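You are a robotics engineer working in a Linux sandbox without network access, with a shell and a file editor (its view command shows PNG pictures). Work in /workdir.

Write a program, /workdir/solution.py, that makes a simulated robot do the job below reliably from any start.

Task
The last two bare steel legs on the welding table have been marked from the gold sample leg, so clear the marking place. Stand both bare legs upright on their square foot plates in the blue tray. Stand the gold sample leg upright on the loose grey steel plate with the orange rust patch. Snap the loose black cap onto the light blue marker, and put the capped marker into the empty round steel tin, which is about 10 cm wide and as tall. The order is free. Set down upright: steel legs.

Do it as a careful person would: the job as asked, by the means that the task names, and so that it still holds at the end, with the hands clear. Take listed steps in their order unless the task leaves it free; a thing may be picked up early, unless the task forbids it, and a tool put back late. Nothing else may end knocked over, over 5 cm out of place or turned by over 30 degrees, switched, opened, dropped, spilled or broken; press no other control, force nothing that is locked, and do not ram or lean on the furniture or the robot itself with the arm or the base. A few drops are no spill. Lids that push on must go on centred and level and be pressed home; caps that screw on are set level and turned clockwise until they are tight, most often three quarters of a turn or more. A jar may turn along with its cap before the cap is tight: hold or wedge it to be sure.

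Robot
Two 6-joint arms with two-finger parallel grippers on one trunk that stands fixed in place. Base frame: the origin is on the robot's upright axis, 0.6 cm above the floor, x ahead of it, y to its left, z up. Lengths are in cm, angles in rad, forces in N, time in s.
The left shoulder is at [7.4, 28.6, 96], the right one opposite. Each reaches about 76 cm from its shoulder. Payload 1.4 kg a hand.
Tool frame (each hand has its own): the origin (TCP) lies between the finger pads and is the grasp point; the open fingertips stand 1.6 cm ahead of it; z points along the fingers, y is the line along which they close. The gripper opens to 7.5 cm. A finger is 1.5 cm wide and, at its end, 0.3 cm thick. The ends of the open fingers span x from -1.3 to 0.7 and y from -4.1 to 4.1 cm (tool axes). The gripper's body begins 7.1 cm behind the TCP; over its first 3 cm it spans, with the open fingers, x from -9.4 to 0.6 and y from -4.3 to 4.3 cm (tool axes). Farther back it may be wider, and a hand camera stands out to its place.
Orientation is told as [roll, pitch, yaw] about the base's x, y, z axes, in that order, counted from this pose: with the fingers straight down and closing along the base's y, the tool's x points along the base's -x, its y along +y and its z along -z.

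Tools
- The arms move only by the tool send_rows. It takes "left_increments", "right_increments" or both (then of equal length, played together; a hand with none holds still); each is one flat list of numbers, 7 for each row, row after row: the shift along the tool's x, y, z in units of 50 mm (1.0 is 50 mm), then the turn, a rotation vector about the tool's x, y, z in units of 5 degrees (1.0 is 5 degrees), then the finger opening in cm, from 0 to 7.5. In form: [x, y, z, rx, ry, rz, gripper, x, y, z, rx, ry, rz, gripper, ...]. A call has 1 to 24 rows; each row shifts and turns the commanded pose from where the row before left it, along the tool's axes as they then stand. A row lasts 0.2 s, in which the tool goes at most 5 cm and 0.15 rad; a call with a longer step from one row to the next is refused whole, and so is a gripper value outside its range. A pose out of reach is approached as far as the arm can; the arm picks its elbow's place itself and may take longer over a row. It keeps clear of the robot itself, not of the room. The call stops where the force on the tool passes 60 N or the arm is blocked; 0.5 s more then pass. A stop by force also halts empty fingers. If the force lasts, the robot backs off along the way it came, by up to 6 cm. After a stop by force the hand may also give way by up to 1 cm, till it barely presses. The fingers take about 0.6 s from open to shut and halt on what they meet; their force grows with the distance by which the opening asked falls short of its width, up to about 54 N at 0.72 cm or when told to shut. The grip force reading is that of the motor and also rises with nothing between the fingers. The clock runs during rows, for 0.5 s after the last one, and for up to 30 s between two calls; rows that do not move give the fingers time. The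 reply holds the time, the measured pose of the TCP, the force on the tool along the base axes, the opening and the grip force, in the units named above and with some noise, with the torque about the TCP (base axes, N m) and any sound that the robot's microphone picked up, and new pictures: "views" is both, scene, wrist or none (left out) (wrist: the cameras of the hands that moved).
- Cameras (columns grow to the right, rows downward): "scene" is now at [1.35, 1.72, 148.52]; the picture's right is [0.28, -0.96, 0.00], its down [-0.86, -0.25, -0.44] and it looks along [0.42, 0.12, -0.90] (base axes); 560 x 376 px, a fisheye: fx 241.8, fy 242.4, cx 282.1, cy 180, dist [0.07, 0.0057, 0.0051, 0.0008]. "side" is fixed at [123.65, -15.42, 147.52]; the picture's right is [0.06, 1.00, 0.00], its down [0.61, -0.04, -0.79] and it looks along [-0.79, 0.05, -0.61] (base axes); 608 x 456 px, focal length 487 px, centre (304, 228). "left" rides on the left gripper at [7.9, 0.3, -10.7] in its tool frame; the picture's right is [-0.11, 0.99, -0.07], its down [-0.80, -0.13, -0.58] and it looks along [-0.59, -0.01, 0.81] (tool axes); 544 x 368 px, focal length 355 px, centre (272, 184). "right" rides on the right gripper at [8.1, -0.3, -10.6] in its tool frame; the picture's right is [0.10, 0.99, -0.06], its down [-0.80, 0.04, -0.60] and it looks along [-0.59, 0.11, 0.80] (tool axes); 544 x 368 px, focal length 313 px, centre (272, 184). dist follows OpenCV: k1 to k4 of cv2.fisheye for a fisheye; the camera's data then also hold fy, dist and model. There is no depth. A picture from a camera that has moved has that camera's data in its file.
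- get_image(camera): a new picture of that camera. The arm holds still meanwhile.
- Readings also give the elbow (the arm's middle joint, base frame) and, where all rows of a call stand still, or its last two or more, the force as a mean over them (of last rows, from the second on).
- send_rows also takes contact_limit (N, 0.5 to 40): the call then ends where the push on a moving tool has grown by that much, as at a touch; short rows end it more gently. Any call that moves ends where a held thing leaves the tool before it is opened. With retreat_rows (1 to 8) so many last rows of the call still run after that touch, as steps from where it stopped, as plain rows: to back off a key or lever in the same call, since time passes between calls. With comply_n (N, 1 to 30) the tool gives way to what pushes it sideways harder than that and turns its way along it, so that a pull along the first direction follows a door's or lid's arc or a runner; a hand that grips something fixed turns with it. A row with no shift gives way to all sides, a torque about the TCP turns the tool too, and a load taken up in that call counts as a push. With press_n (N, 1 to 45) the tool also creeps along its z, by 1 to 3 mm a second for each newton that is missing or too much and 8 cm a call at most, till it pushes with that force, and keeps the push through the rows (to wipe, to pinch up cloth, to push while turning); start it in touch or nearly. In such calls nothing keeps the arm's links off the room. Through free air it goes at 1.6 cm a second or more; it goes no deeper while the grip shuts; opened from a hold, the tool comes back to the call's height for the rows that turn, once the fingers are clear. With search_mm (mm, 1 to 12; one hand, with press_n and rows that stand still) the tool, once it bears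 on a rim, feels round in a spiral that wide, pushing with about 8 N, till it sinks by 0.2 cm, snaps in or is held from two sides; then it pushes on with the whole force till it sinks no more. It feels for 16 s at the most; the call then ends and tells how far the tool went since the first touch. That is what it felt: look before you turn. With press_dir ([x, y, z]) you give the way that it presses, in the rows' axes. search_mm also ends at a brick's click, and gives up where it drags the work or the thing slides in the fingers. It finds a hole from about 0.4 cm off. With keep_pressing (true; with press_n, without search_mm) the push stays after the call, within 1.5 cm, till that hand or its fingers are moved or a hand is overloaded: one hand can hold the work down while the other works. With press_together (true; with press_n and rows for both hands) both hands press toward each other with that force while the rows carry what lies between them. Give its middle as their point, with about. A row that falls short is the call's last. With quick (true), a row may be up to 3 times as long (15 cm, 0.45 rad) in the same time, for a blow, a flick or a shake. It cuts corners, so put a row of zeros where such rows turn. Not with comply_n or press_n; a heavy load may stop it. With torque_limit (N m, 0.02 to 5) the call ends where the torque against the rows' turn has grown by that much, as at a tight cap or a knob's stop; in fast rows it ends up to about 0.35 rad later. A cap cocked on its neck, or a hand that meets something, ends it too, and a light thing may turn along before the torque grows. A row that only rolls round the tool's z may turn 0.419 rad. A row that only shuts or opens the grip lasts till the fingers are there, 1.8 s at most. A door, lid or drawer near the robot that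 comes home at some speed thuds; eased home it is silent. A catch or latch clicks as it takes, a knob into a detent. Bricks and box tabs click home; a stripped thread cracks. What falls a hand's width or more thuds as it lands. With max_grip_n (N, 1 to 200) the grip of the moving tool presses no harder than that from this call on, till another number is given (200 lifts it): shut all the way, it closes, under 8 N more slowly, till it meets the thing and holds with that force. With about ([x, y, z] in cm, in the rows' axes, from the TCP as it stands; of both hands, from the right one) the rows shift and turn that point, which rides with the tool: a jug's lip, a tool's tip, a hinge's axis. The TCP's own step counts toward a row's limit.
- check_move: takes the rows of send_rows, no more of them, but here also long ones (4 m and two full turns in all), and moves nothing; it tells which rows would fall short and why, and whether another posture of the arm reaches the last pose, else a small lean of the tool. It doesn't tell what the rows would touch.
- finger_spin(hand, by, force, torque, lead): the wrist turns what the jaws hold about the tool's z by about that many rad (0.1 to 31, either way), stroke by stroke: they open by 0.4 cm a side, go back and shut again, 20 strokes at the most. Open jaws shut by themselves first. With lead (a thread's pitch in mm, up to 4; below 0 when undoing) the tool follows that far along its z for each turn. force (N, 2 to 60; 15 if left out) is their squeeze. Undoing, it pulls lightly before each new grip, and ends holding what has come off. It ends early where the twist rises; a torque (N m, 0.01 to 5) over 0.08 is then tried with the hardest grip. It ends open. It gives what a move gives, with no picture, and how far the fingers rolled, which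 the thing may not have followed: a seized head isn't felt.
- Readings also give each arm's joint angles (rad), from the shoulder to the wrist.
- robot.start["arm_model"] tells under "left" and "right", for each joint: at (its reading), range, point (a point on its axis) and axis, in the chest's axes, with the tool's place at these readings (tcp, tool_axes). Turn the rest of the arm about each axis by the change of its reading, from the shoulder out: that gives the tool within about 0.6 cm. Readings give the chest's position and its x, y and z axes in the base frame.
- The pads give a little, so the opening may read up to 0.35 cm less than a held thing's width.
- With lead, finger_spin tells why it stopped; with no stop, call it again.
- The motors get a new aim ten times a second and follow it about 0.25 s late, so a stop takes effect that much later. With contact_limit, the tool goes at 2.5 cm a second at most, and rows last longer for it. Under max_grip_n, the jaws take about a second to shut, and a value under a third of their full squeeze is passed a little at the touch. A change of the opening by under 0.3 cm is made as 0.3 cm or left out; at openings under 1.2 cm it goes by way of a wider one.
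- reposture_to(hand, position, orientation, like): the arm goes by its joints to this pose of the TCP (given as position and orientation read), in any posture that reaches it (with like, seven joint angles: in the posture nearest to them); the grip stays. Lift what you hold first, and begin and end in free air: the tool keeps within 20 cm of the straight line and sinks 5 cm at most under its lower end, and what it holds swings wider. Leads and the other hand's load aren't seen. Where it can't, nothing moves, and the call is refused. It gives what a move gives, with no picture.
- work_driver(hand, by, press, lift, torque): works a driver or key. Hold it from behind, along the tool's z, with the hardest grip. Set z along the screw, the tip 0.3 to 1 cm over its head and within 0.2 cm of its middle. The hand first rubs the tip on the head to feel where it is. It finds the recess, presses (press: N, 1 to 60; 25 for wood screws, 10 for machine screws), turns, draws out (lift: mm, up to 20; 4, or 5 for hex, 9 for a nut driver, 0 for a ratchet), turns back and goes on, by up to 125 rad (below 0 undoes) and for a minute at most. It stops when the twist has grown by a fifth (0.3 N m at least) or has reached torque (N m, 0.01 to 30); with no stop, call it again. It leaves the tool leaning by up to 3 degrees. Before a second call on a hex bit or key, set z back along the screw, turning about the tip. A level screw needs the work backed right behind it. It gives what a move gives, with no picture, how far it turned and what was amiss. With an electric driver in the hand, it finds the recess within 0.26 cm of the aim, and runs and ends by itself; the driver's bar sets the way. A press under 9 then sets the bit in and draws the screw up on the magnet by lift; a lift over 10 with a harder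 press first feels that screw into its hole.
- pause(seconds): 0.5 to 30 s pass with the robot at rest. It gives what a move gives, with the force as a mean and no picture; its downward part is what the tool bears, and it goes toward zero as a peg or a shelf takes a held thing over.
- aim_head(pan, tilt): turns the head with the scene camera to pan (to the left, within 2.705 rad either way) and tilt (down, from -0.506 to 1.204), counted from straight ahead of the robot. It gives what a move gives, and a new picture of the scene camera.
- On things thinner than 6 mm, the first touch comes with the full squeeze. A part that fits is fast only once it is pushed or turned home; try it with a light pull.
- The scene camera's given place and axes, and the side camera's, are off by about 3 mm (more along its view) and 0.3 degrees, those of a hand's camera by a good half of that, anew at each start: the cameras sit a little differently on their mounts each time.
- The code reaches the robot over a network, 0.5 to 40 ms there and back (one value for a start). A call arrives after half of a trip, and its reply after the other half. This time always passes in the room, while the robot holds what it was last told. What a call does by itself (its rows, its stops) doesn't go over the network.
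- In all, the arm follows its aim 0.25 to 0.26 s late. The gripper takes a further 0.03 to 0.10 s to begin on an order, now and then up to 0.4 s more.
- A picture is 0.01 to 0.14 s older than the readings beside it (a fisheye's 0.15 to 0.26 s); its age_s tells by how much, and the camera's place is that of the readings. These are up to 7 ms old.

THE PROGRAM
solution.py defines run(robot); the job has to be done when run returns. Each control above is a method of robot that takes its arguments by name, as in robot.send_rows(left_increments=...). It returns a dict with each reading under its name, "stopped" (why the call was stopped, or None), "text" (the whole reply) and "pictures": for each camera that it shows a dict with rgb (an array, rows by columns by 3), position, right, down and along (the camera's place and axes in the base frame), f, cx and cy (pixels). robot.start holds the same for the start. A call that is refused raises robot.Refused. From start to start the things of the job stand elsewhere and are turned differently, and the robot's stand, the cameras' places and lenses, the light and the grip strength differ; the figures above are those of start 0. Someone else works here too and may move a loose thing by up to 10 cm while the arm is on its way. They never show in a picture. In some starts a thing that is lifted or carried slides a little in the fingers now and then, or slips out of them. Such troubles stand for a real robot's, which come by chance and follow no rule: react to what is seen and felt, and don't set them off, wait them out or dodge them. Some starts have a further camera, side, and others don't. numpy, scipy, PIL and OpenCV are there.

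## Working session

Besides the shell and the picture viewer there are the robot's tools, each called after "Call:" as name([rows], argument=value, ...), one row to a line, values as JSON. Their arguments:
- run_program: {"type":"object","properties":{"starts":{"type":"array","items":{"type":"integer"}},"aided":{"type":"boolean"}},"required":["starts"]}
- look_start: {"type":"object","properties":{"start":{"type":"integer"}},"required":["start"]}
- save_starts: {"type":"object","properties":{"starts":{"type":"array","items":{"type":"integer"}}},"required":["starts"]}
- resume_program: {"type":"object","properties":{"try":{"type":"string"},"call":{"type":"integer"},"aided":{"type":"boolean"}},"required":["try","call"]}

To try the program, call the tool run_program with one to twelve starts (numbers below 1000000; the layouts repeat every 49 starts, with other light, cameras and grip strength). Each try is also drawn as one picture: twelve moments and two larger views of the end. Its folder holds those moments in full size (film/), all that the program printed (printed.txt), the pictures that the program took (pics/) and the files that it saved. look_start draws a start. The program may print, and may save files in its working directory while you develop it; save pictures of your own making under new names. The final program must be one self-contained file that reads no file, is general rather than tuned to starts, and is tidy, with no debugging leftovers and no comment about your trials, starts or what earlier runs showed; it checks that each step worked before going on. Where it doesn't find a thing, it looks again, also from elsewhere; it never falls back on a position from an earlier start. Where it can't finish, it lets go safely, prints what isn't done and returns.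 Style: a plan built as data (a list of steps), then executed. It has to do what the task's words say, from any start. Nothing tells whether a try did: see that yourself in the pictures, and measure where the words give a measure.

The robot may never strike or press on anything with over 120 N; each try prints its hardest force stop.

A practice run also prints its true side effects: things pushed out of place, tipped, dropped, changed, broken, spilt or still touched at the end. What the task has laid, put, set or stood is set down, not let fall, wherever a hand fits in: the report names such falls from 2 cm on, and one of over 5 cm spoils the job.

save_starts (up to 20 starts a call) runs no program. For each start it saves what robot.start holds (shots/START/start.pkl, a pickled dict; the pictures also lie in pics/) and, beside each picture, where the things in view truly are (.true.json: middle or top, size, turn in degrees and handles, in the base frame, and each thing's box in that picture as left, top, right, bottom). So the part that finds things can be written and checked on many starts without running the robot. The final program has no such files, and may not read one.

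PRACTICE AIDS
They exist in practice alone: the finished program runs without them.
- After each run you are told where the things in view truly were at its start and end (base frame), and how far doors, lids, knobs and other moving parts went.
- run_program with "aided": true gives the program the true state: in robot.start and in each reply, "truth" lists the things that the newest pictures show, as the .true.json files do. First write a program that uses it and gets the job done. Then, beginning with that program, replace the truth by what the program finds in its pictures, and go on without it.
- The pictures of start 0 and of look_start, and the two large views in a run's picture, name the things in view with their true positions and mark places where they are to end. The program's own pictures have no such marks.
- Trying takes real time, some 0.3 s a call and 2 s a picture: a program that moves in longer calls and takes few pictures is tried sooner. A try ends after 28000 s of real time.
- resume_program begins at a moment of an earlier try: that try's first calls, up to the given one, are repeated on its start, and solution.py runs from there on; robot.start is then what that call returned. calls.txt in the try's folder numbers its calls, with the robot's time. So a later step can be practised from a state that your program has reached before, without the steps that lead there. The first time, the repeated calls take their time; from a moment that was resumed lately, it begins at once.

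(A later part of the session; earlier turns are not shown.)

```bash
cd /workdir && cat src/25_things* src/30_view* src/35_estimate*
```

```text
# ---------------------------------------------------------------- the things of the job
# An upright thing's origin is the middle of its underside. A leg's post stands on its
# (-x, -y) corner. Marker and cap have theirs mid-axis, with x toward the tip or the mouth.

def pieces(*chains, length=1.6):
    """The polylines cut into pieces (n, 2, 3) of about this length."""
    found = []
    for chain in chains:
        for a, b in zip(chain, chain[1:]):
            points = np.linspace(a, b, max(1, round(norm(np.subtract(b, a)) / length)) + 1)
            found += zip(points, points[1:])
    return np.array(found)


def rectangle(x, y, z, corner):
    return [[(sign * x, corner - y, z), (sign * x, y - corner, z)] for sign in (-1, 1)] + \
           [[(corner - x, sign * y, z), (x - corner, sign * y, z)] for sign in (-1, 1)]


def unhidden(edges, solids, eye):
    middles = edges.mean(1)
    return edges[~np.any([solid.hides(middles, eye) for solid in solids], 0)]


POST = np.array([-4.0, -4.0, 0.0])
LEG_HEIGHT = 17.8
LEG_SOLIDS = [block((-4.8, -4.8, 0), (-3.2, -3.2, LEG_HEIGHT)), block((-4.8, -4.8, 0), (4.8, -3.2, 1.8)),
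              block((-4.8, -4.8, 0), (-3.2, 4.8, 1.8)), block((-4.8, -4.8, 0), (4.2, 4.2, 0.2))]
LEG_HALF_EDGES = pieces(
    [(-3.2, -4.8, 17.8), (-3.2, -4.8, 1.8), (4.8, -4.8, 1.8), (4.8, -3.2, 1.8), (-3.2, -3.2, 1.8)],
    [(-4.8, -4.8, 17.8), (-3.2, -4.8, 17.8), (-3.2, -3.2, 17.8)],
    [(-4.8, -4.8, 0.1), (4.8, -4.8, 0.1), (4.8, -4.8, 1.8)],
    [(-3.2, -3.2, 0.2), (4.8, -3.2, 0.2), (4.8, -3.2, 1.8)], [(4.2, -3.2, 0.1), (4.2, 4.2, 0.1)])
LEG_EDGES = np.vstack([LEG_HALF_EDGES, LEG_HALF_EDGES[..., [1, 0, 2]], pieces(
    [(-4.8, -4.8, 0), (-4.8, -4.8, 17.8)], [(-3.2, -3.2, 1.8), (-3.2, -3.2, 17.8)])])
TRAY_FLOOR = 0.3
TRAY_SOLIDS = [block((-15, -12, 0), (15, -11.7, 4)), block((-15, 11.7, 0), (15, 12, 4)),
               block((-15, -12, 0), (-14.7, 12, 4)), block((14.7, -12, 0), (15, 12, 4)),
               block((-15, -12, 0), (15, 12, TRAY_FLOOR))]
TRAY_EDGES = pieces(*rectangle(14.95, 11.95, 4, 1.5), *rectangle(15, 12, 0, 1.5), length=3)
PLATE_TOP = 0.5
PLATE_SOLIDS = [block((-7.5, -5.5, 0), (7.5, 5.5, PLATE_TOP))]
PLATE_EDGES = pieces(*rectangle(7.5, 5.5, PLATE_TOP, 0.2), length=2)
TIN_RADIUS, TIN_HEIGHT, TIN_FLOOR = 5.0, 10.0, 0.7
TIN_SOLIDS = [block((-5, -5, 0), (5, 5, TIN_HEIGHT), TIN_RADIUS, 0.4), block((-5, -5, 0), (5, 5, TIN_FLOOR), TIN_RADIUS)]
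MARKER_HALF, MARKER_RADIUS, SHOULDER = 6.3, 0.65, 3.2
CAP_HALF, CAP_RADIUS = 2.3, 0.75


def tin_outline(eye):
    facing = np.arctan2(eye[1], eye[0])
    limb = np.arccos(min(1, TIN_RADIUS / max(norm(eye[:2]), 0.1)))

    def arc(half_angle, count, z):
        angles = facing + np.linspace(-half_angle, half_angle, count + 1)
        return np.c_[TIN_RADIUS * np.cos(angles), TIN_RADIUS * np.sin(angles), 0 * angles + z]

    chains = [arc(np.pi, 22, TIN_HEIGHT)]
    if limb > 0.5:
        chains += [arc(limb, 9, 0), *zip(arc(limb, 1, 0), arc(limb, 1, TIN_HEIGHT))]
    return pieces(*chains)


def turned_outline(profile, eye, ends):
    """Silhouette of a profile of (x, radius) round the x axis, run so that its inside
    lies on one hand throughout; ends tells which of the two ends to draw."""
    toward = unit(eye * (0, 1, 1))
    beside = np.cross(toward, (1, 0, 0))
    chains = [[(x, 0, 0) + radius * beside for x, radius in profile],
              [(x, 0, 0) - radius * beside for x, radius in profile[::-1]]]
    for sign in ends:
        x, radius = profile[0 if sign < 0 else -1]
        bulge = -toward if sign * (eye[0] - x) > 0 else toward
        chains.append([(x, 0, 0) + radius * (np.cos(a) * sign * beside + np.sin(a) * bulge)
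                       for a in np.linspace(0.5, np.pi - 0.5, 4)])
    return pieces(*chains, length=0.8)


BARREL = [(-MARKER_HALF, 0.55), (-6.0, MARKER_RADIUS), (SHOULDER, MARKER_RADIUS)]
NOSE = [(SHOULDER + 0.2, 0.5), (4.6, 0.5), (5.7, 0.2), (MARKER_HALF, 0.12)]
CAP_PROFILE = np.array([(-CAP_HALF, 0.58), (-2.0, 0.72), (CAP_HALF, CAP_RADIUS)])
SEATED = SHOULDER + CAP_HALF
CAPPED_END = SEATED + CAP_HALF


def ring(x, y, z, count=12):
    angles = np.arange(count) * 2 * np.pi / count
    return np.c_[x * np.cos(angles), y * np.sin(angles), np.full(count, z)]


def rod(start, end, radius):
    return [block((start, -radius, -radius), (end, radius, radius))]


@dataclass(frozen=True, eq=False)
class Grip:
    """How a thing is handled: tool poses in its frame with the cost of each, and balls that cover it."""
    grasps: np.ndarray
    costs: np.ndarray
    opening: float
    balls: np.ndarray
    weight: float = 0.0
    balance: tuple = (0, 0, 0)


def leg_grip():
    """By the post: square to a face, or at full stretch also askew or with the fingertips."""
    plain = grid(range(4), np.arange(-0.3, 1.55, 0.15), (13.8, 15.6), [0], [0])
    stretched = grid(range(4), (1.35, 1.5), [15.6], (0, -0.2, 0.2, -0.55, 0.55), [0.6])
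    face, tilt, height, skew, short = np.vstack([plain, stretched]).T
    grasps = hand_pose(POST + np.outer(height, UP), face * np.pi / 2 + skew, tilt) @ frame(np.outer(-short, UP))
    balls = np.vstack([grid(span(4, 2), span(4, 2), [1], [1]), beads((-4, -4, 3, 1.1), (-4, -4, 16.8, 1.1), 8)])
    return Grip(grasps, 0.7 * abs(tilt - 0.3) + 0.6 * (height > 14) + 6 * short + 12 * abs(skew),
                7.0, balls, 7.5, (-2.4, -2.4, 4.5))


def fingertip_drop(tilt):
    """How far the fingertips reach below the TCP."""
    return 1.55 * np.cos(tilt) + 0.75 * abs(np.sin(tilt))


def rod_grip(start, end, radius, places, headings=(0, np.pi)):
    """From both sides at one of these places, with the fingertips on the table."""
    x, heading, tilt = grid(places, headings, np.arange(-0.2, 0.75, 0.15)).T
    behind = (fingertip_drop(tilt) - radius) / np.cos(tilt)
    grasps = hand_pose(np.outer(x, (1, 0, 0)), heading, tilt) @ frame(np.outer(-behind, UP))
    balls = beads((start + radius, 0, 0, radius), (end - radius, 0, 0, radius), round(end - start))
    return Grip(grasps, abs(tilt - 0.5), 4.0, balls)


@dataclass(frozen=True, eq=False)
class Cue:
    """The tint weighs brightness, redness and blueness so that the marked points score
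    about 1 more than this part of the plain ones."""
    tint: tuple
    marked: np.ndarray
    plain: np.ndarray
    part: float = 0.6


@dataclass(frozen=True, eq=False)
class Kind:
    """Shape and looks; the plain points of the first cue lie on the table."""
    outline: object
    solids: list
    cues: tuple
    core: float
    rest: float = 0.0
    period: float = 2 * np.pi
    grip: Grip = None
    floor: float = 0.0


ON_FOOT, ON_POST = grid((-1.5, 0.8, 3), (-1.5, 0.8, 3), [0.2]), POST + grid([0], [0], range(3, 18, 2))
ON_BARREL, ON_PLATE = grid(np.linspace(-5.5, 2.5, 9), [0], [0]), grid((-6.3, -5, 5, 6.3), (-4.4, 4.4), [PLATE_TOP])
BARE_LEG = Kind(lambda eye: unhidden(LEG_EDGES, LEG_SOLIDS[:3], eye), LEG_SOLIDS,
                (Cue((-1.5, -9, 2), ON_FOOT, ring(8, 8, 0)), Cue((0, 7, -3), ON_POST, ON_FOOT)), 4, grip=leg_grip())
GOLD_LEG = replace(BARE_LEG, cues=(Cue((0, -2, -5), ON_FOOT, ring(8, 8, 0)),
                                   Cue((0, -2, -5), ON_POST, ring(4, 4, 11) + POST)))
TRAY = Kind(lambda eye: unhidden(TRAY_EDGES, TRAY_SOLIDS, eye), TRAY_SOLIDS,
            (Cue((0, -4, 4), grid(span(12, 6), (-9, -3, 3, 9), [2]), ring(22, 19, 2)),), 11, period=np.pi, floor=TRAY_FLOOR)
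PLATE = Kind(lambda eye: PLATE_EDGES, PLATE_SOLIDS,
             (Cue((0, -15, 0), ON_PLATE, ring(11, 9, 0)), Cue((0, 3, -0.3), ring(1.5, 1, PLATE_TOP, 6), ON_PLATE)),
             5, period=np.pi, floor=PLATE_TOP)
TIN = Kind(tin_outline, TIN_SOLIDS,
           (Cue((-1.1, 0, 0), np.vstack([ring(3.8, 3.8, z, 8) for z in (1, 9.5)]), ring(9, 9, 5)),), 5, period=0.1)
MARKER = Kind(lambda eye: np.vstack([turned_outline(BARREL, eye, (-1, 1)), turned_outline(NOSE, eye, ())]),
              rod(-MARKER_HALF, MARKER_HALF, MARKER_RADIUS),
              (Cue((0.6, -4.5, 4.5), ON_BARREL, ring(7, 2.4, 0) - (1.5, 0, 0), 0.85),
               Cue((-1, 0, 0), grid((3.8, 4.2, 4.6), [0], [0]), ON_BARREL)), 1, MARKER_RADIUS,
              grip=rod_grip(-MARKER_HALF, MARKER_HALF, MARKER_RADIUS, [-1]))
CAPPED_MARKER = replace(
    MARKER, solids=rod(-MARKER_HALF, CAPPED_END, CAP_RADIUS), rest=0.72,
    grip=rod_grip(-MARKER_HALF, CAPPED_END, 0.72, (SEATED + 0.6, -4.9), (np.pi, 0)),
    outline=lambda eye: np.vstack([turned_outline(BARREL, eye, (-1, 1)),
                                   turned_outline(CAP_PROFILE[::-1] * (-1, 1) + (SEATED, 0), eye, (1,))]))
CAP = Kind(lambda eye: turned_outline(CAP_PROFILE, eye, (-1, 1)), rod(-CAP_HALF, CAP_HALF, CAP_RADIUS),
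           (Cue((-1, 0, 0), grid(span(1.8, 0.6), [0], [0]), ring(4, 2.4, 0)),
            Cue((-2, 0, 0), grid(span(1.8, 0.6), [0], [0]), ring(3.6, 2, 0, 24), 0.97)), 0.7, CAP_RADIUS, np.pi,
           rod_grip(-CAP_HALF, CAP_HALF, CAP_RADIUS, [-0.6]))


# ---------------------------------------------------------------- pictures

DIRECTIONS = 16


def sample(image, pixels):
    """Bilinear values of an image at any array of pixels; zero outside."""
    count = pixels.size // 2
    sheet = np.zeros((count // 256 + 1, 256, 2), np.float32)
    sheet.reshape(-1, 2)[:count] = pixels.reshape(-1, 2).clip(-9, 9999)
    values = cv2.remap(image, sheet, None, cv2.INTER_LINEAR).reshape(-1, *image.shape[2:])
    return values[:count].reshape(pixels.shape[:-1] + image.shape[2:])


def blurred(image, sigma):
    return cv2.GaussianBlur(image, (0, 0), sigma)


def told_pose(picture):
    axes = np.c_[picture["right"], picture["down"], picture["along"]]
    return frame(picture["position"], Rotation.from_matrix(axes).as_matrix())


class View:
    """A picture with its camera's model. Points are given to it in the camera's frame."""

    def __init__(self, camera, picture):
        self.camera, self.told_pose = camera, told_pose(picture)
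        self.focal = np.array([picture["f"], picture.get("fy", picture["f"])])
        self.centre = np.array([picture["cx"], picture["cy"]]) - 0.5
        self.fisheye = picture["dist"] if picture.get("model") == "fisheye" else None
        red, green, blue = cv2.split(np.log(np.asarray(picture["rgb"], np.float32) + 12))
        self.colour = cv2.merge([(red + green + blue) / 3, red - green, blue - green])
        self.table_colour = np.median(self.colour[::8, ::8], (0, 1))
        self.vivid = self.colour * np.float32([1, 2.5, 1.8])
        self.free = np.pad(np.ones(np.subtract(red.shape, 6), np.float32), 3)

    def pixels(self, points):
        if self.fisheye is None:
            gain = 1 / np.maximum(points[..., 2], 0.1)
        else:
            radius = np.hypot(points[..., 0], points[..., 1]) + 1e-9
            angle = np.arctan2(radius, points[..., 2])
            gain = angle * np.polyval([*self.fisheye[::-1], 1], angle * angle) / radius
        return points[..., :2] * gain[..., None] * self.focal + self.centre

    def cover(self, corners):
        """Leave out the part of the picture that a convex piece of the robot fills."""
        if corners[:, 2].min() > 1:
            hull = cv2.convexHull(self.pixels(corners).round().astype(np.int32))
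            cv2.fillConvexPoly(self.free, hull, 0)

    def shows(self, points):
        return sample(self.free, self.pixels(points)) > 0.9

    @cached_property
    def edge_maps(self):
        """How much an edge of each direction stands out at each pixel: a broad map and a sharp one."""
        smooth = blurred(self.vivid, 0.7)
        right, down = cv2.Sobel(smooth, -1, 1, 0) / 8, cv2.Sobel(smooth, -1, 0, 1) / 8
        y, x = np.mgrid[-5:6, -5:6]
        maps = []
        for angle in np.arange(DIRECTIONS) * np.pi / DIRECTIONS:
            c, s = float(np.cos(angle)), float(np.sin(angle))
            streak = np.exp(-((x * c + y * s) / 3.5) ** 2 - ((y * c - x * s) / 0.8) ** 2)
            slope = cv2.filter2D(down * c - right * s, -1, streak / streak.sum())
            maps.append(np.einsum("ijk,ijk->ij", slope, slope))
        power = np.array(maps)
        strength = power / (power + 0.02 ** 2 + 0.5 * power.mean(0))
        broad = [blurred(cv2.dilate(layer, np.ones((3, 3))), 2) for layer in strength]
        return [np.array([(layer - cv2.blur(layer, (31, 31))) * self.free for layer in layers])
                for layers in (broad, strength)]

    def direction(self, edges):
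        x, y = np.moveaxis(np.diff(self.pixels(edges), axis=-2)[..., 0, :], -1, 0)
        return np.round(np.arctan2(y, x) / np.pi * DIRECTIONS).astype(int) % DIRECTIONS

    def response(self, middles, directions, sharp):
        column, row = np.moveaxis(self.pixels(middles) + 0.5, -1, 0)
        rows, columns = self.free.shape
        return self.edge_maps[sharp][directions, row.clip(0, rows - 1).astype(int),
                                     column.clip(0, columns - 1).astype(int)]

    def trace(self, edges, reach):
        """For each edge: its normal, how far along it the picture's edge lies, and how clear that is."""
        ends = self.pixels(edges)
        normals = unit(ends[:, 1] - ends[:, 0]) @ [[0, 1], [-1, 0]]
        points = ends[:, :1] + np.linspace(0.05, 0.95, 9)[:, None] * (ends[:, 1:] - ends[:, :1])
        offsets = span(reach + 1.5, 0.5)
        profiles = sample(self.vivid, points[:, :, None] + offsets[:, None] * normals[:, None, None]).mean(1)
        slopes = 2 * norm(ndimage.gaussian_filter1d(profiles, 1.1, 1, order=1), axis=-1)
        before, here, after = slopes[:, 2:-4], slopes[:, 3:-3], slopes[:, 4:-2]
        shifts = offsets[3:-3] + 0.25 * np.clip((before - after) / np.minimum(before - 2 * here + after, -1e-9), -1, 1)
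        clear = (here > before) * (here >= after) * here ** 2 / (
            here ** 2 + 0.02 ** 2 + 0.1 * here.max(1, keepdims=True) ** 2)
        best = np.arange(len(edges)), np.argmax(clear * np.exp(-(shifts / reach) ** 2), 1)
        return normals, shifts[best], clear[best] * (sample(self.free, points).mean(1) > 0.7)

    def level(self, points, measure, part):
        """The quantile of a measure of colour over each set of points; NaN where too few show."""
        pixels = self.pixels(points)
        shown = sample(self.free, pixels) > 0.9
        values = np.sort(np.where(shown, measure(sample(self.colour, pixels)), np.nan))
        level = np.take_along_axis(values, (part * shown.sum(-1, keepdims=True)).astype(int), -1)[..., 0]
        return np.where(shown.mean(-1) > 0.3, level, np.nan)

    def likeness(self, kind, poses):
        """How well the colours speak for a thing of this kind at each pose, up to 1."""
        scores = []
        for cue in kind.cues:
            marked, plain = (self.level(apply(poses, points), lambda colour: colour @ cue.tint, part)
                             for points, part in ((cue.marked, 0.35), (cue.plain, cue.part)))
            scores.append(np.nan_to_num(marked - plain, nan=0.3).clip(-0.5, 1))
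        return (np.mean(scores, 0) + np.min(scores, 0)) / 2

    def strangeness(self, colour):
        """How unlike the table a colour is, lit or in shade."""
        brightness, red, blue = np.moveaxis(colour - self.table_colour, -1, 0)
        return norm([(brightness + 0.15) / 0.7, red / 0.09, blue / 0.11], axis=0)

    def scan(self, kind, camera, places, yaws, sharp):
        """For each yaw, the score and pose of the best of these neighbouring places."""
        to_camera, middle, trials = inv(camera), places.mean(0), []
        shifts = (places - middle) @ camera[:3, :3]
        for pose in flat(*middle, yaws):
            edges = apply(to_camera @ pose, kind.outline((inv(pose) @ camera)[:3, 3]))
            poses = shifted(to_camera @ pose, shifts)
            strange = self.level(apply(poses, kind.cues[0].plain), self.strangeness, 0.6)
            scores = (self.response(edges.mean(1) + shifts[:, None], self.direction(edges), sharp).sum(-1) / max(len(edges), 1)
                      + 0.3 * self.likeness(kind, poses) - 0.2 * (np.nan_to_num(strange, nan=1).clip(0.7, 2) - 0.7))
            trials.append((scores.max(), camera @ poses[scores.argmax()]))
        return trials


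# ---------------------------------------------------------------- what isn't known exactly

class Estimate:
    """One Gaussian over the errors of cameras and arms, the table's height and the things' poses."""

    def __init__(self):
        self.mean, self.covariance = np.zeros(0), np.zeros((0, 0))

    def add(self, spread):
        slots = np.arange(len(spread)) + len(self.mean)
        self.mean, self.covariance = np.pad(self.mean, (0, len(spread))), np.pad(self.covariance, (0, len(spread)))
        self.fade(slots, spread, 0)
        return slots

    def fade(self, slots, spread, kept):
        """Keep only this part of what is known about the slots."""
        self.mean[slots] *= kept
        self.covariance[slots] *= kept
        self.covariance[:, slots] *= kept
        self.loosen(slots, np.multiply(spread, np.sqrt(1 - kept ** 2)))

    def loosen(self, slots, spread):
        self.covariance[slots, slots] += np.square(spread)

    def slopes(self, function, state):
        """Derivatives of a function of stacked states; the first axis runs over the state."""
        return (function(state + 1e-5 * np.eye(len(state))) - function(state)) / 1e-5

    def weigh(self, state, rows, misses):
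        """Mean and covariance given measurements of unit noise that are linear round the state."""
        shared = self.covariance @ rows.T
        gain = np.linalg.solve(rows @ shared + np.eye(len(rows)), shared.T).T
        covariance = self.covariance - gain @ shared.T
        return self.mean + gain @ (misses + rows @ (state - self.mean)), (covariance + covariance.T) / 2

    def impose(self, function, noise):
        """Take in that a function of the state is zero within this noise."""
        rows = self.slopes(function, self.mean).T
        self.mean, self.covariance = self.weigh(self.mean, rows / noise, -function(self.mean) / noise)

    def explore(self, state, pixels, score):
        """The likely state near this one with the best score, sought along the directions
        that move the pixels most."""
        values, vectors = np.linalg.eigh(self.covariance)
        root = vectors * np.sqrt(values.clip(0))
        motion = self.slopes(pixels, state).reshape(len(state), -1).T @ root
        _, sizes, axes = np.linalg.svd(motion / np.sqrt(len(motion) / 2), full_matrices=False)
        sizes, axes = sizes[:6], axes[:6] @ root.T
        chance = np.random.default_rng(0)
        count = int(np.clip(60 * np.prod(np.maximum(sizes / 2, 1)), 300, 9000))
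        trials = 1.4 * chance.normal(size=(count, len(sizes)))
        for step in (3, 2, 1.5, 1, 0.5, 0):
            merits = score(state + trials @ axes, step < 2) - 0.25 * dot(trials, trials)
            best = trials[np.argsort(-merits)[:24]]
            trials = best + np.minimum(step / sizes, 0.7) * chance.normal(size=(20,) + best.shape)
            trials = np.vstack([best, *trials])
        return state + best[0] @ axes
```

```bash
cd /workdir && cat src/40_arm* src/50_scene*
```

```text
# ---------------------------------------------------------------- the arms

STIFFNESS = np.array([8000.0, 8000, 8000, 1000, 1000, 1000])  # N cm per rad
FRICTION = np.array([5, 14, 9, 8, 8, 7]) / 1000  # rad by which a joint trails its command
JOINT_ERROR = (0.025, 0.035, 0.045, 0.055, 0.055, 0.05)
DRIFT = (0.15, 0.15, 0.15, 0.007, 0.007, 0.007)
OPEN = 7.5


class Setback(Exception):
    """Something didn't go as it should; the step is begun anew."""


class Link:
    """The robot, with its latest readings and the sounds heard so far."""

    def __init__(self, robot):
        self.robot, self.reading, self.sounds = robot, dict(robot.start), ""

    def call(self, name, **arguments):
        try:
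            reply = getattr(self.robot, name)(**arguments)
        except self.robot.Refused as refusal:
            raise Setback(f"{name} was refused: {refusal}") from None
        self.reading.update(reply)
        self.sounds += str(reply.get("heard") or "")
        return reply


class Arm:
    """One arm. Its poses are true ones: the readings corrected by what the cameras have shown.
    The soft joints are commanded ahead of the goal by their friction and by the force to put out."""

    def __init__(self, link, estimate, side):
        self.link, self.estimate, self.side = link, estimate, side
        self.kinematics = Kinematics(link.reading, side)
        self.command = read_pose(link.reading, side)
        self.camera = inv(self.command) @ told_pose(link.reading["pictures"][side])
        self.goal = self.seen_from = self.angles
        self.opening, self.held = OPEN, None
        self.lift, self.lift_point = 0.0, np.zeros(3)
        self.offsets, self.shift, self.drift = map(estimate.add, (JOINT_ERROR, [0.2] * 3, DRIFT))
        middle = hand_pose(self.kinematics.base + (44, 0, -16), 0, 0.3)
        angles = self.kinematics.angles(middle)
        estimate.impose(lambda state: (self.pose_at(angles, state) - middle)[..., :3, 3], 0.5)

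    @property
    def angles(self):
        return self.kinematics.angles(read_pose(self.link.reading, self.side))

    @property
    def gap(self):
        return self.link.reading[self.side + "_finger_gap"]

    @property
    def pose(self):
        return self.pose_at(self.angles, self.estimate.mean)

    @property
    def aim(self):
        return self.pose_at(self.goal, self.estimate.mean)

    def pose_at(self, angles, state):
        pose = self.kinematics.pose(angles + state[..., self.offsets])
        return shifted(pose, state[..., self.shift]) @ nudge(state[..., self.drift])

    def angles_for(self, poses):
        state = self.estimate.mean
        poses = shifted(poses @ inv(nudge(state[self.drift])), -state[self.shift])
        return self.kinematics.angles(poses) - state[self.offsets]

    def balls(self):
        return np.vstack([link_balls(self.kinematics, self.angles), carried(self.pose, hand_balls(self.gap))])

    def age(self):
        """Part of the readings' error changes with the posture."""
        self.estimate.fade(self.drift, DRIFT, 0.98 * np.exp(-norm(self.angles - self.seen_from)))
        self.seen_from = self.angles

    def give(self, angles):
        """How far each joint yields to a newton that hangs on the lift point."""
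        return self.kinematics.torques(angles + self.estimate.mean[self.offsets], self.lift_point, UP) / STIFFNESS

    def send(self, angles, lifts=None):
        angles = np.array(angles)
        lifts = self.lift if lifts is None else lifts[:, None]
        stations = [self.command, *self.kinematics.pose(angles + lifts * self.give(angles))]
        poses = np.vstack([straight(a, b, 4.4) for a, b in zip(stations, stations[1:])])
        for chunk in np.array_split(poses, (len(poses) + 23) // 24):
            steps = inv([self.command, *chunk[:-1]]) @ chunk
            rows = np.c_[steps[:, :3, 3] / 5, turn_vector(steps[:, :3, :3]) / np.radians(5),
                         np.full(len(steps), self.opening)]
            reply = self.link.call("send_rows", **{self.side + "_increments": rows.ravel().tolist()})
            self.command = chunk[-1]
            if reply["stopped"]:
                self.halt()
                raise Setback(f"the {self.side} arm was stopped: {reply['stopped']}")

    def halt(self):
        """Make the pose that the arm has got to its commanded one."""
        reading = self.link.reading
        self.command, self.goal = read_pose(reading, self.side), self.angles
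        self.lift = max(self.lift, 0) * (self.gap > 0.6)
        self.link.call("reposture_to", hand=self.side, position=reading[self.side + "_position"],
                       orientation=reading[self.side + "_orientation"])

    def follow(self, poses, lift=None):
        """Go through the poses, while the upward force put out changes evenly to lift."""
        commands, lead, previous = [], 0, self.angles
        for angles in self.angles_for(np.array(poses)):
            lead = np.clip(lead + (angles - previous) / 0.003, -1, 1)
            commands.append(angles + 0.85 * FRICTION * lead)
            previous = angles
        lift = self.lift if lift is None else lift
        lifts = np.r_[np.linspace(self.lift, lift, len(commands) + 1)[1:], [lift] * 3]
        self.goal, self.lift = previous, lift
        self.send(commands + [commands[-1]] * 2 + [self.goal], lifts)

    def move(self, pose, step=1.5, lift=None):
        self.follow(straight(self.aim, pose, step), lift)

    def settle(self, tolerance=0.1):
        """Jog the joints that friction has left short of the goal."""
        for push in (0.8, 0.9, 1.0, 1.1):
            distance, angle = apart(self.pose, self.aim)
            if max(distance, 12 * angle) < tolerance:
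                break
            jog = self.goal + push * FRICTION * np.clip((self.goal - self.angles) / 0.0015, -1, 1)
            self.send([jog, jog, self.goal])

    def weigh(self):
        """Match the force put out to the load, by how far the tool hangs below its aim."""
        for _ in range(2):
            self.settle(0.4)
            softness = self.aim[2, 3] - self.pose_at(self.goal - self.give(self.goal), self.estimate.mean)[2, 3]
            sag = self.aim[2, 3] - self.pose[2, 3]
            if abs(sag) < 0.25:
                break
            self.follow([self.aim] * 2, np.clip(self.lift + sag / softness, 2, 14))

    def fingers(self, opening):
        self.opening = opening
        self.send([self.goal] * 5)

    def touch(self, depth, step):
        """Go down in steps till something holds the tool up, and rest there; False if nothing does."""
        start, height = self.aim, self.pose[2, 3]
        for sunk in np.arange(step, depth + 2 * step, step):
            self.move(shifted(start, -sunk * UP), 0.4)
            if self.pose[2, 3] - (height - sunk) > 1.2 * step:
                self.move(shifted(start, (self.pose[2, 3] - start[2, 3]) * UP))
                return True
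        return False


# ---------------------------------------------------------------- the scene

TABLE_GUESS, TABLE_DOUBT = 72.0, 1.5
REACH = 91
FINGER_CORNERS = np.array([
    (0.9, -0.2, 1.9), (-1, -0.2, 1.9), (0.9, 0.6, 1.9), (1.2, 1.3, -2), (1.4, 3.4, -4.4), (1.4, 3.4, -6.6),
    (1.4, -0.15, -6.6), (-9.4, -0.2, -5.1), (-9.4, 3, -5.1), (-9.4, -0.2, -6.6)])
PALM_CORNERS = grid((-9.4, 0.8), (-4.6, 4.6), (-6.4, -9))
BALL_CORNERS = unit(grid(*[(-1, 0, 1)] * 3))


def best_first(trials):
    return sorted(trials, key=lambda trial: -trial[0])


class Thing:
    """A thing of the job. Its pose is kept from the table top, or from the hand that holds it."""

    def __init__(self, scene, name, kind):
        self.scene, self.name, self.kind = scene, name, kind
        self.slots, self.size = scene.estimate.add(np.ones(6)), scene.estimate.add([0.015])
        self.local = self.holder = self.grasp = None
        self.sure = False

    @property
    def known(self):
        return self.local is not None

    @property
    def pose(self):
        return self.pose_in(self.scene.estimate.mean)

    @property
    def place(self):
        return self.pose[:3, 3]

    @property
    def solids(self):
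        pose = self.pose
        return [solid.at(pose) for solid in self.kind.solids]

    def pose_in(self, state):
        if self.holder:
            parent = self.holder.pose_at(self.holder.angles, state)
        else:
            parent = frame((TABLE_GUESS + state[..., self.scene.height]) * UP)
        return parent @ self.local @ nudge(state[..., self.slots])

    def lose(self):
        if self.holder:
            self.holder.held = None
        self.local, self.holder, self.sure = None, None, False

    def rests(self, pose, doubt, support=0.0):
        """Note that the thing rests at about this place, on a support this high."""
        self.lose()
        self.local = flat(*pose[:2, 3], support + self.kind.rest, yaw_of(pose))
        self.scene.estimate.fade(self.slots, (doubt, doubt, 0.04, 0.004, 0.004, doubt / 8), 0)

    def held_by(self, arm, grasp):
        self.local, self.holder, self.grasp, arm.held = inv(self.kind.grip.grasps[grasp]), arm, grasp, self
        self.scene.estimate.fade(self.slots, np.zeros(6), 0)


@dataclass
class Match:
    """How a thing fits a picture, and the estimate that would follow from it."""
    thing: Thing
    local: np.ndarray
    mean: np.ndarray
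    covariance: np.ndarray
    shown: float = 0.0
    merit: float = 0.0

    @property
    def good(self):
        return self.merit > 0.42

    def believe(self):
        estimate = self.thing.scene.estimate
        self.thing.local, estimate.mean, estimate.covariance = self.local, self.mean.copy(), self.covariance.copy()


class Scene:
    """Where the things are, as the pictures have shown them."""

    def __init__(self, link, kinds):
        self.link, self.estimate = link, Estimate()
        self.height = self.estimate.add([TABLE_DOUBT])
        self.arms = {side: Arm(link, self.estimate, side) for side in SIDES}
        self.mounts = {side: self.estimate.add([0.15] * 3 + [0.003] * 3) for side in SIDES}
        self.mounts["scene"] = self.estimate.add([0.3, 0.3, 0.5] + [0.006] * 3)
        self.things = {name: Thing(self, name, kind) for name, kind in kinds.items()}

    @property
    def table(self):
        return TABLE_GUESS + self.estimate.mean[self.height[0]]

    def resting(self, but=()):
        return [thing for thing in self.things.values() if thing.known and not thing.holder and thing not in but]

    def solids(self, but=()):
        return TRUNK + [solid for thing in self.things.values() if thing.known and thing not in but
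                        for solid in thing.solids]

    def space(self, arm, opening, floor=-np.inf, but=()):
        """The free space for an arm, among the things and the other arm."""
        other, = (other for other in self.arms.values() if other is not arm)
        balls = np.vstack([link_balls(other.kinematics, other.angles), carried(other.pose, np.array([(-1, 0, -9, 12)]))])
        solids = self.solids(but) + [Solid(frame(ball[:3]), np.full(3, ball[3]), ball[3]) for ball in balls]
        return Space(arm.kinematics, self.estimate.mean[arm.offsets], solids, floor, opening)

    def felt_table(self, arm):
        """Take in that this arm's fingertips rest on the table."""
        angles, drop = arm.angles, fingertip_drop(hand_turns(arm.pose)[1])
        arm.age()
        self.estimate.impose(
            lambda state: arm.pose_at(angles, state)[..., 2, 3:] - drop - TABLE_GUESS - state[..., self.height], 0.15)

    def camera_pose(self, view, state):
        pose = view.told_pose @ nudge(state[..., self.mounts[view.camera]])
        if view.camera in SIDES:
            arm = self.arms[view.camera]
            angles = arm.angles
            pose = arm.pose_at(angles, state) @ inv(arm.kinematics.pose(angles)) @ pose
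        return pose

    def relative(self, view, thing, state):
        """From the thing's frame, at its true size, to the camera's."""
        sizing = 1 + state[..., None, thing.size] * (1, 1, 1, 0)
        return inv(self.camera_pose(view, state)) @ thing.pose_in(state) * sizing

    def view(self, camera):
        """A new picture, with the robot's own parts left out."""
        view = View(camera, self.link.call("get_image", camera=camera)["pictures"][camera])
        to_camera = inv(view.told_pose)
        for side, arm in self.arms.items():
            arm.age()
            balls = arm.balls()
            if side == camera:
                balls = balls[:6]
                finger = FINGER_CORNERS + (0, arm.gap / 2, 0)
                for corners in (finger, finger * (1, -1, 1), PALM_CORNERS):
                    view.cover(apply(to_camera @ read_pose(self.link.reading, side), corners))
            for ball in balls:
                view.cover(apply(to_camera, ball[:3] + min(ball[3], 5) * BALL_CORNERS))
        top = apply(to_camera, grid(range(0, 80, 2), range(-60, 40, 2), [self.table]))
        top = top[view.shows(top) & ~SHELF.at(to_camera).hides(top, np.zeros(3))]
        if len(top):
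            view.table_colour = np.median(sample(view.colour, view.pixels(top)), 0)
        return view

    def edges(self, view, thing, state):
        """The thing's edges that nothing else hides, and how many its whole outline has."""
        to_thing = inv(thing.pose_in(state))
        eye = (to_thing @ self.camera_pose(view, state))[:3, 3]
        outline = thing.kind.outline(eye)
        return unhidden(outline, [solid.at(to_thing) for solid in self.solids(but=[thing])], eye), len(outline)

    def align(self, view, things, state):
        """The likely state in which these things' outlines lie best on the picture's edges."""
        parts, directions = [], []
        for thing in things:
            edges, relative = self.edges(view, thing, state)[0], self.relative(view, thing, state)
            edges = edges[(abs(view.pixels(apply(relative, edges.mean(1))) - view.centre) < view.centre + 30).all(1)]
            if len(edges):
                parts.append((thing, edges.mean(1)))
                directions.extend(view.direction(apply(relative, edges)))
        if len(directions) < 8:
            return state

        def middles(states):
            return np.concatenate([apply(self.relative(view, thing, states), points) for thing, points in parts], -2)

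        return self.estimate.explore(state, lambda states: view.pixels(middles(states)),
                                     lambda states, sharp: view.response(middles(states), directions, sharp).sum(-1))

    def match(self, view, thing, state):
        """Fit one thing to the picture, beginning near this state."""
        match = Match(thing, thing.local, self.align(view, [thing], state), self.estimate.covariance)
        edges, whole = self.edges(view, thing, match.mean)
        middles = edges.mean(1)
        for reach in (3, 2, 1.5, 1.5):
            relative = self.relative(view, thing, match.mean)
            seen = apply(relative, edges)
            shown = view.shows(seen.mean(1)).sum()
            if shown < 8:
                return match
            normals, shifts, clear = view.trace(seen, reach)
            slopes = self.estimate.slopes(
                lambda states: view.pixels(apply(self.relative(view, thing, states), middles)), match.mean)
            noise = 0.4 + 0.04 * view.focal[0] / norm(seen.mean(1), axis=1)
            fitting = clear / (1 + (shifts / (reach * noise)) ** 4)
            weights = np.sqrt(fitting * min(1, 20 / shown)) / noise
            match.mean, match.covariance = self.estimate.weigh(
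                match.mean, (dot(slopes, normals) * weights).T, shifts * weights)
        support = fitting + view.response(seen.mean(1), view.direction(seen), True)
        match.shown = shown / whole
        match.merit = support.sum() / 2 / (shown + 3) + 0.06 * view.likeness(thing.kind, relative)
        return match

    def check(self, view):
        """Bring the estimate up to date with a picture; tells how each resting thing matches it."""
        for thing in self.resting():
            self.estimate.loosen(thing.slots, (0.08, 0.08, 0, 0, 0, 0.01))
        state = self.align(view, self.resting(), self.estimate.mean)
        matches = {thing: self.match(view, thing, state) for thing in self.resting()}
        for thing in sorted(matches, key=lambda thing: -matches[thing].merit * matches[thing].shown):
            if matches[thing].shown:
                matches[thing] = self.match(view, thing, state)
            if matches[thing].good:
                matches[thing].believe()
                state = self.estimate.mean
        return matches

    def guesses(self, view, thing, around, radius, rivals):
        """Scores and poses, best first, where the picture looks most like the thing, clear of the rivals."""
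        kind, camera = thing.kind, self.camera_pose(view, self.estimate.mean)
        step = 0.4 if view.camera in SIDES else 0.7
        places = grid(around[0] + span(radius, step), around[1] + span(radius, step), [self.table + kind.rest])
        reach = np.min([norm(places - arm.kinematics.base, axis=1) for arm in self.arms.values()], 0)
        places = places[(reach < REACH) & (norm((places - around)[:, :2], axis=1) < radius)]
        places = places[view.shows(apply(inv(camera), places)) & ~SHELF.hides(places, camera[:3, 3])]
        for rival in rivals:
            places = places[norm(places - rival.place, axis=1) > rival.kind.core + kind.core]
        first = replace(kind, cues=kind.cues[:1])
        likeness = [view.likeness(first, inv(camera) @ shifted(flat(0, 0, 0, yaw), places))
                    for yaw in np.arange(0, kind.period, 0.5)]
        places = places[np.max(likeness, 0) > 0.2]
        tiles, tile_of = np.unique(places // (17 * step), axis=0, return_inverse=True)
        rough = best_first(trial for tile in range(len(tiles)) for trial in best_first(
            view.scan(kind, camera, places[tile_of == tile], np.arange(0, kind.period, 0.3 * step), False))[:10])
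        shifts, turns = step * grid(span(1.2, 0.3), span(1.2, 0.3), [0]), step * span(0.2, 0.1)
        fine = [best_first(view.scan(kind, camera, pose[:3, 3] + shifts, yaw_of(pose) + turns, True))[0]
                for _, pose in rough[:80]]
        found = []
        for score, pose in best_first((score - 0.003 * norm(pose[:3, 3] - around), pose) for score, pose in fine):
            if all(norm((pose - better)[:3, 3]) > radius / 8 for _, better in found):
                found.append((score, pose))
        return found

    def seek(self, view, thing, around, radius, match=None):
        """Look for a better place for the thing than this match gives it; tells the best match."""
        before = Match(thing, thing.local, self.estimate.mean.copy(), self.estimate.covariance.copy())
        twins = [other for other in self.resting(but=[thing]) if other.kind.outline is thing.kind.outline]
        best, sure, least = before, thing.sure, max(0.46, match.merit + 0.03 if match else 0)
        for _, pose in self.guesses(view, thing, around, radius, twins)[:4]:
            if thing.known and thing.kind.period < 4:
                known = yaw_of(before.local if before.local is not None else pose)
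                pose = flat(*pose[:3, 3], known + wrap(yaw_of(pose) - known, thing.kind.period))
            thing.rests(pose, 1.0)
            trial = self.match(view, thing, self.estimate.mean)
            if trial.merit > least and trial.shown > 0.55:
                best, sure, least = trial, False, trial.merit
        best.believe()
        thing.sure = sure
        return match if match and best is before else best

    def update(self, camera, wanted=None):
        """Take a picture and follow the things in it, also where they have been moved."""
        view = self.view(camera)
        matches = self.check(view)
        for thing, match in matches.items():
            if thing is wanted or match.shown > 0.5 and match.merit < 0.4:
                matches[thing] = self.seek(view, thing, thing.place, 14, match)
        return matches
```

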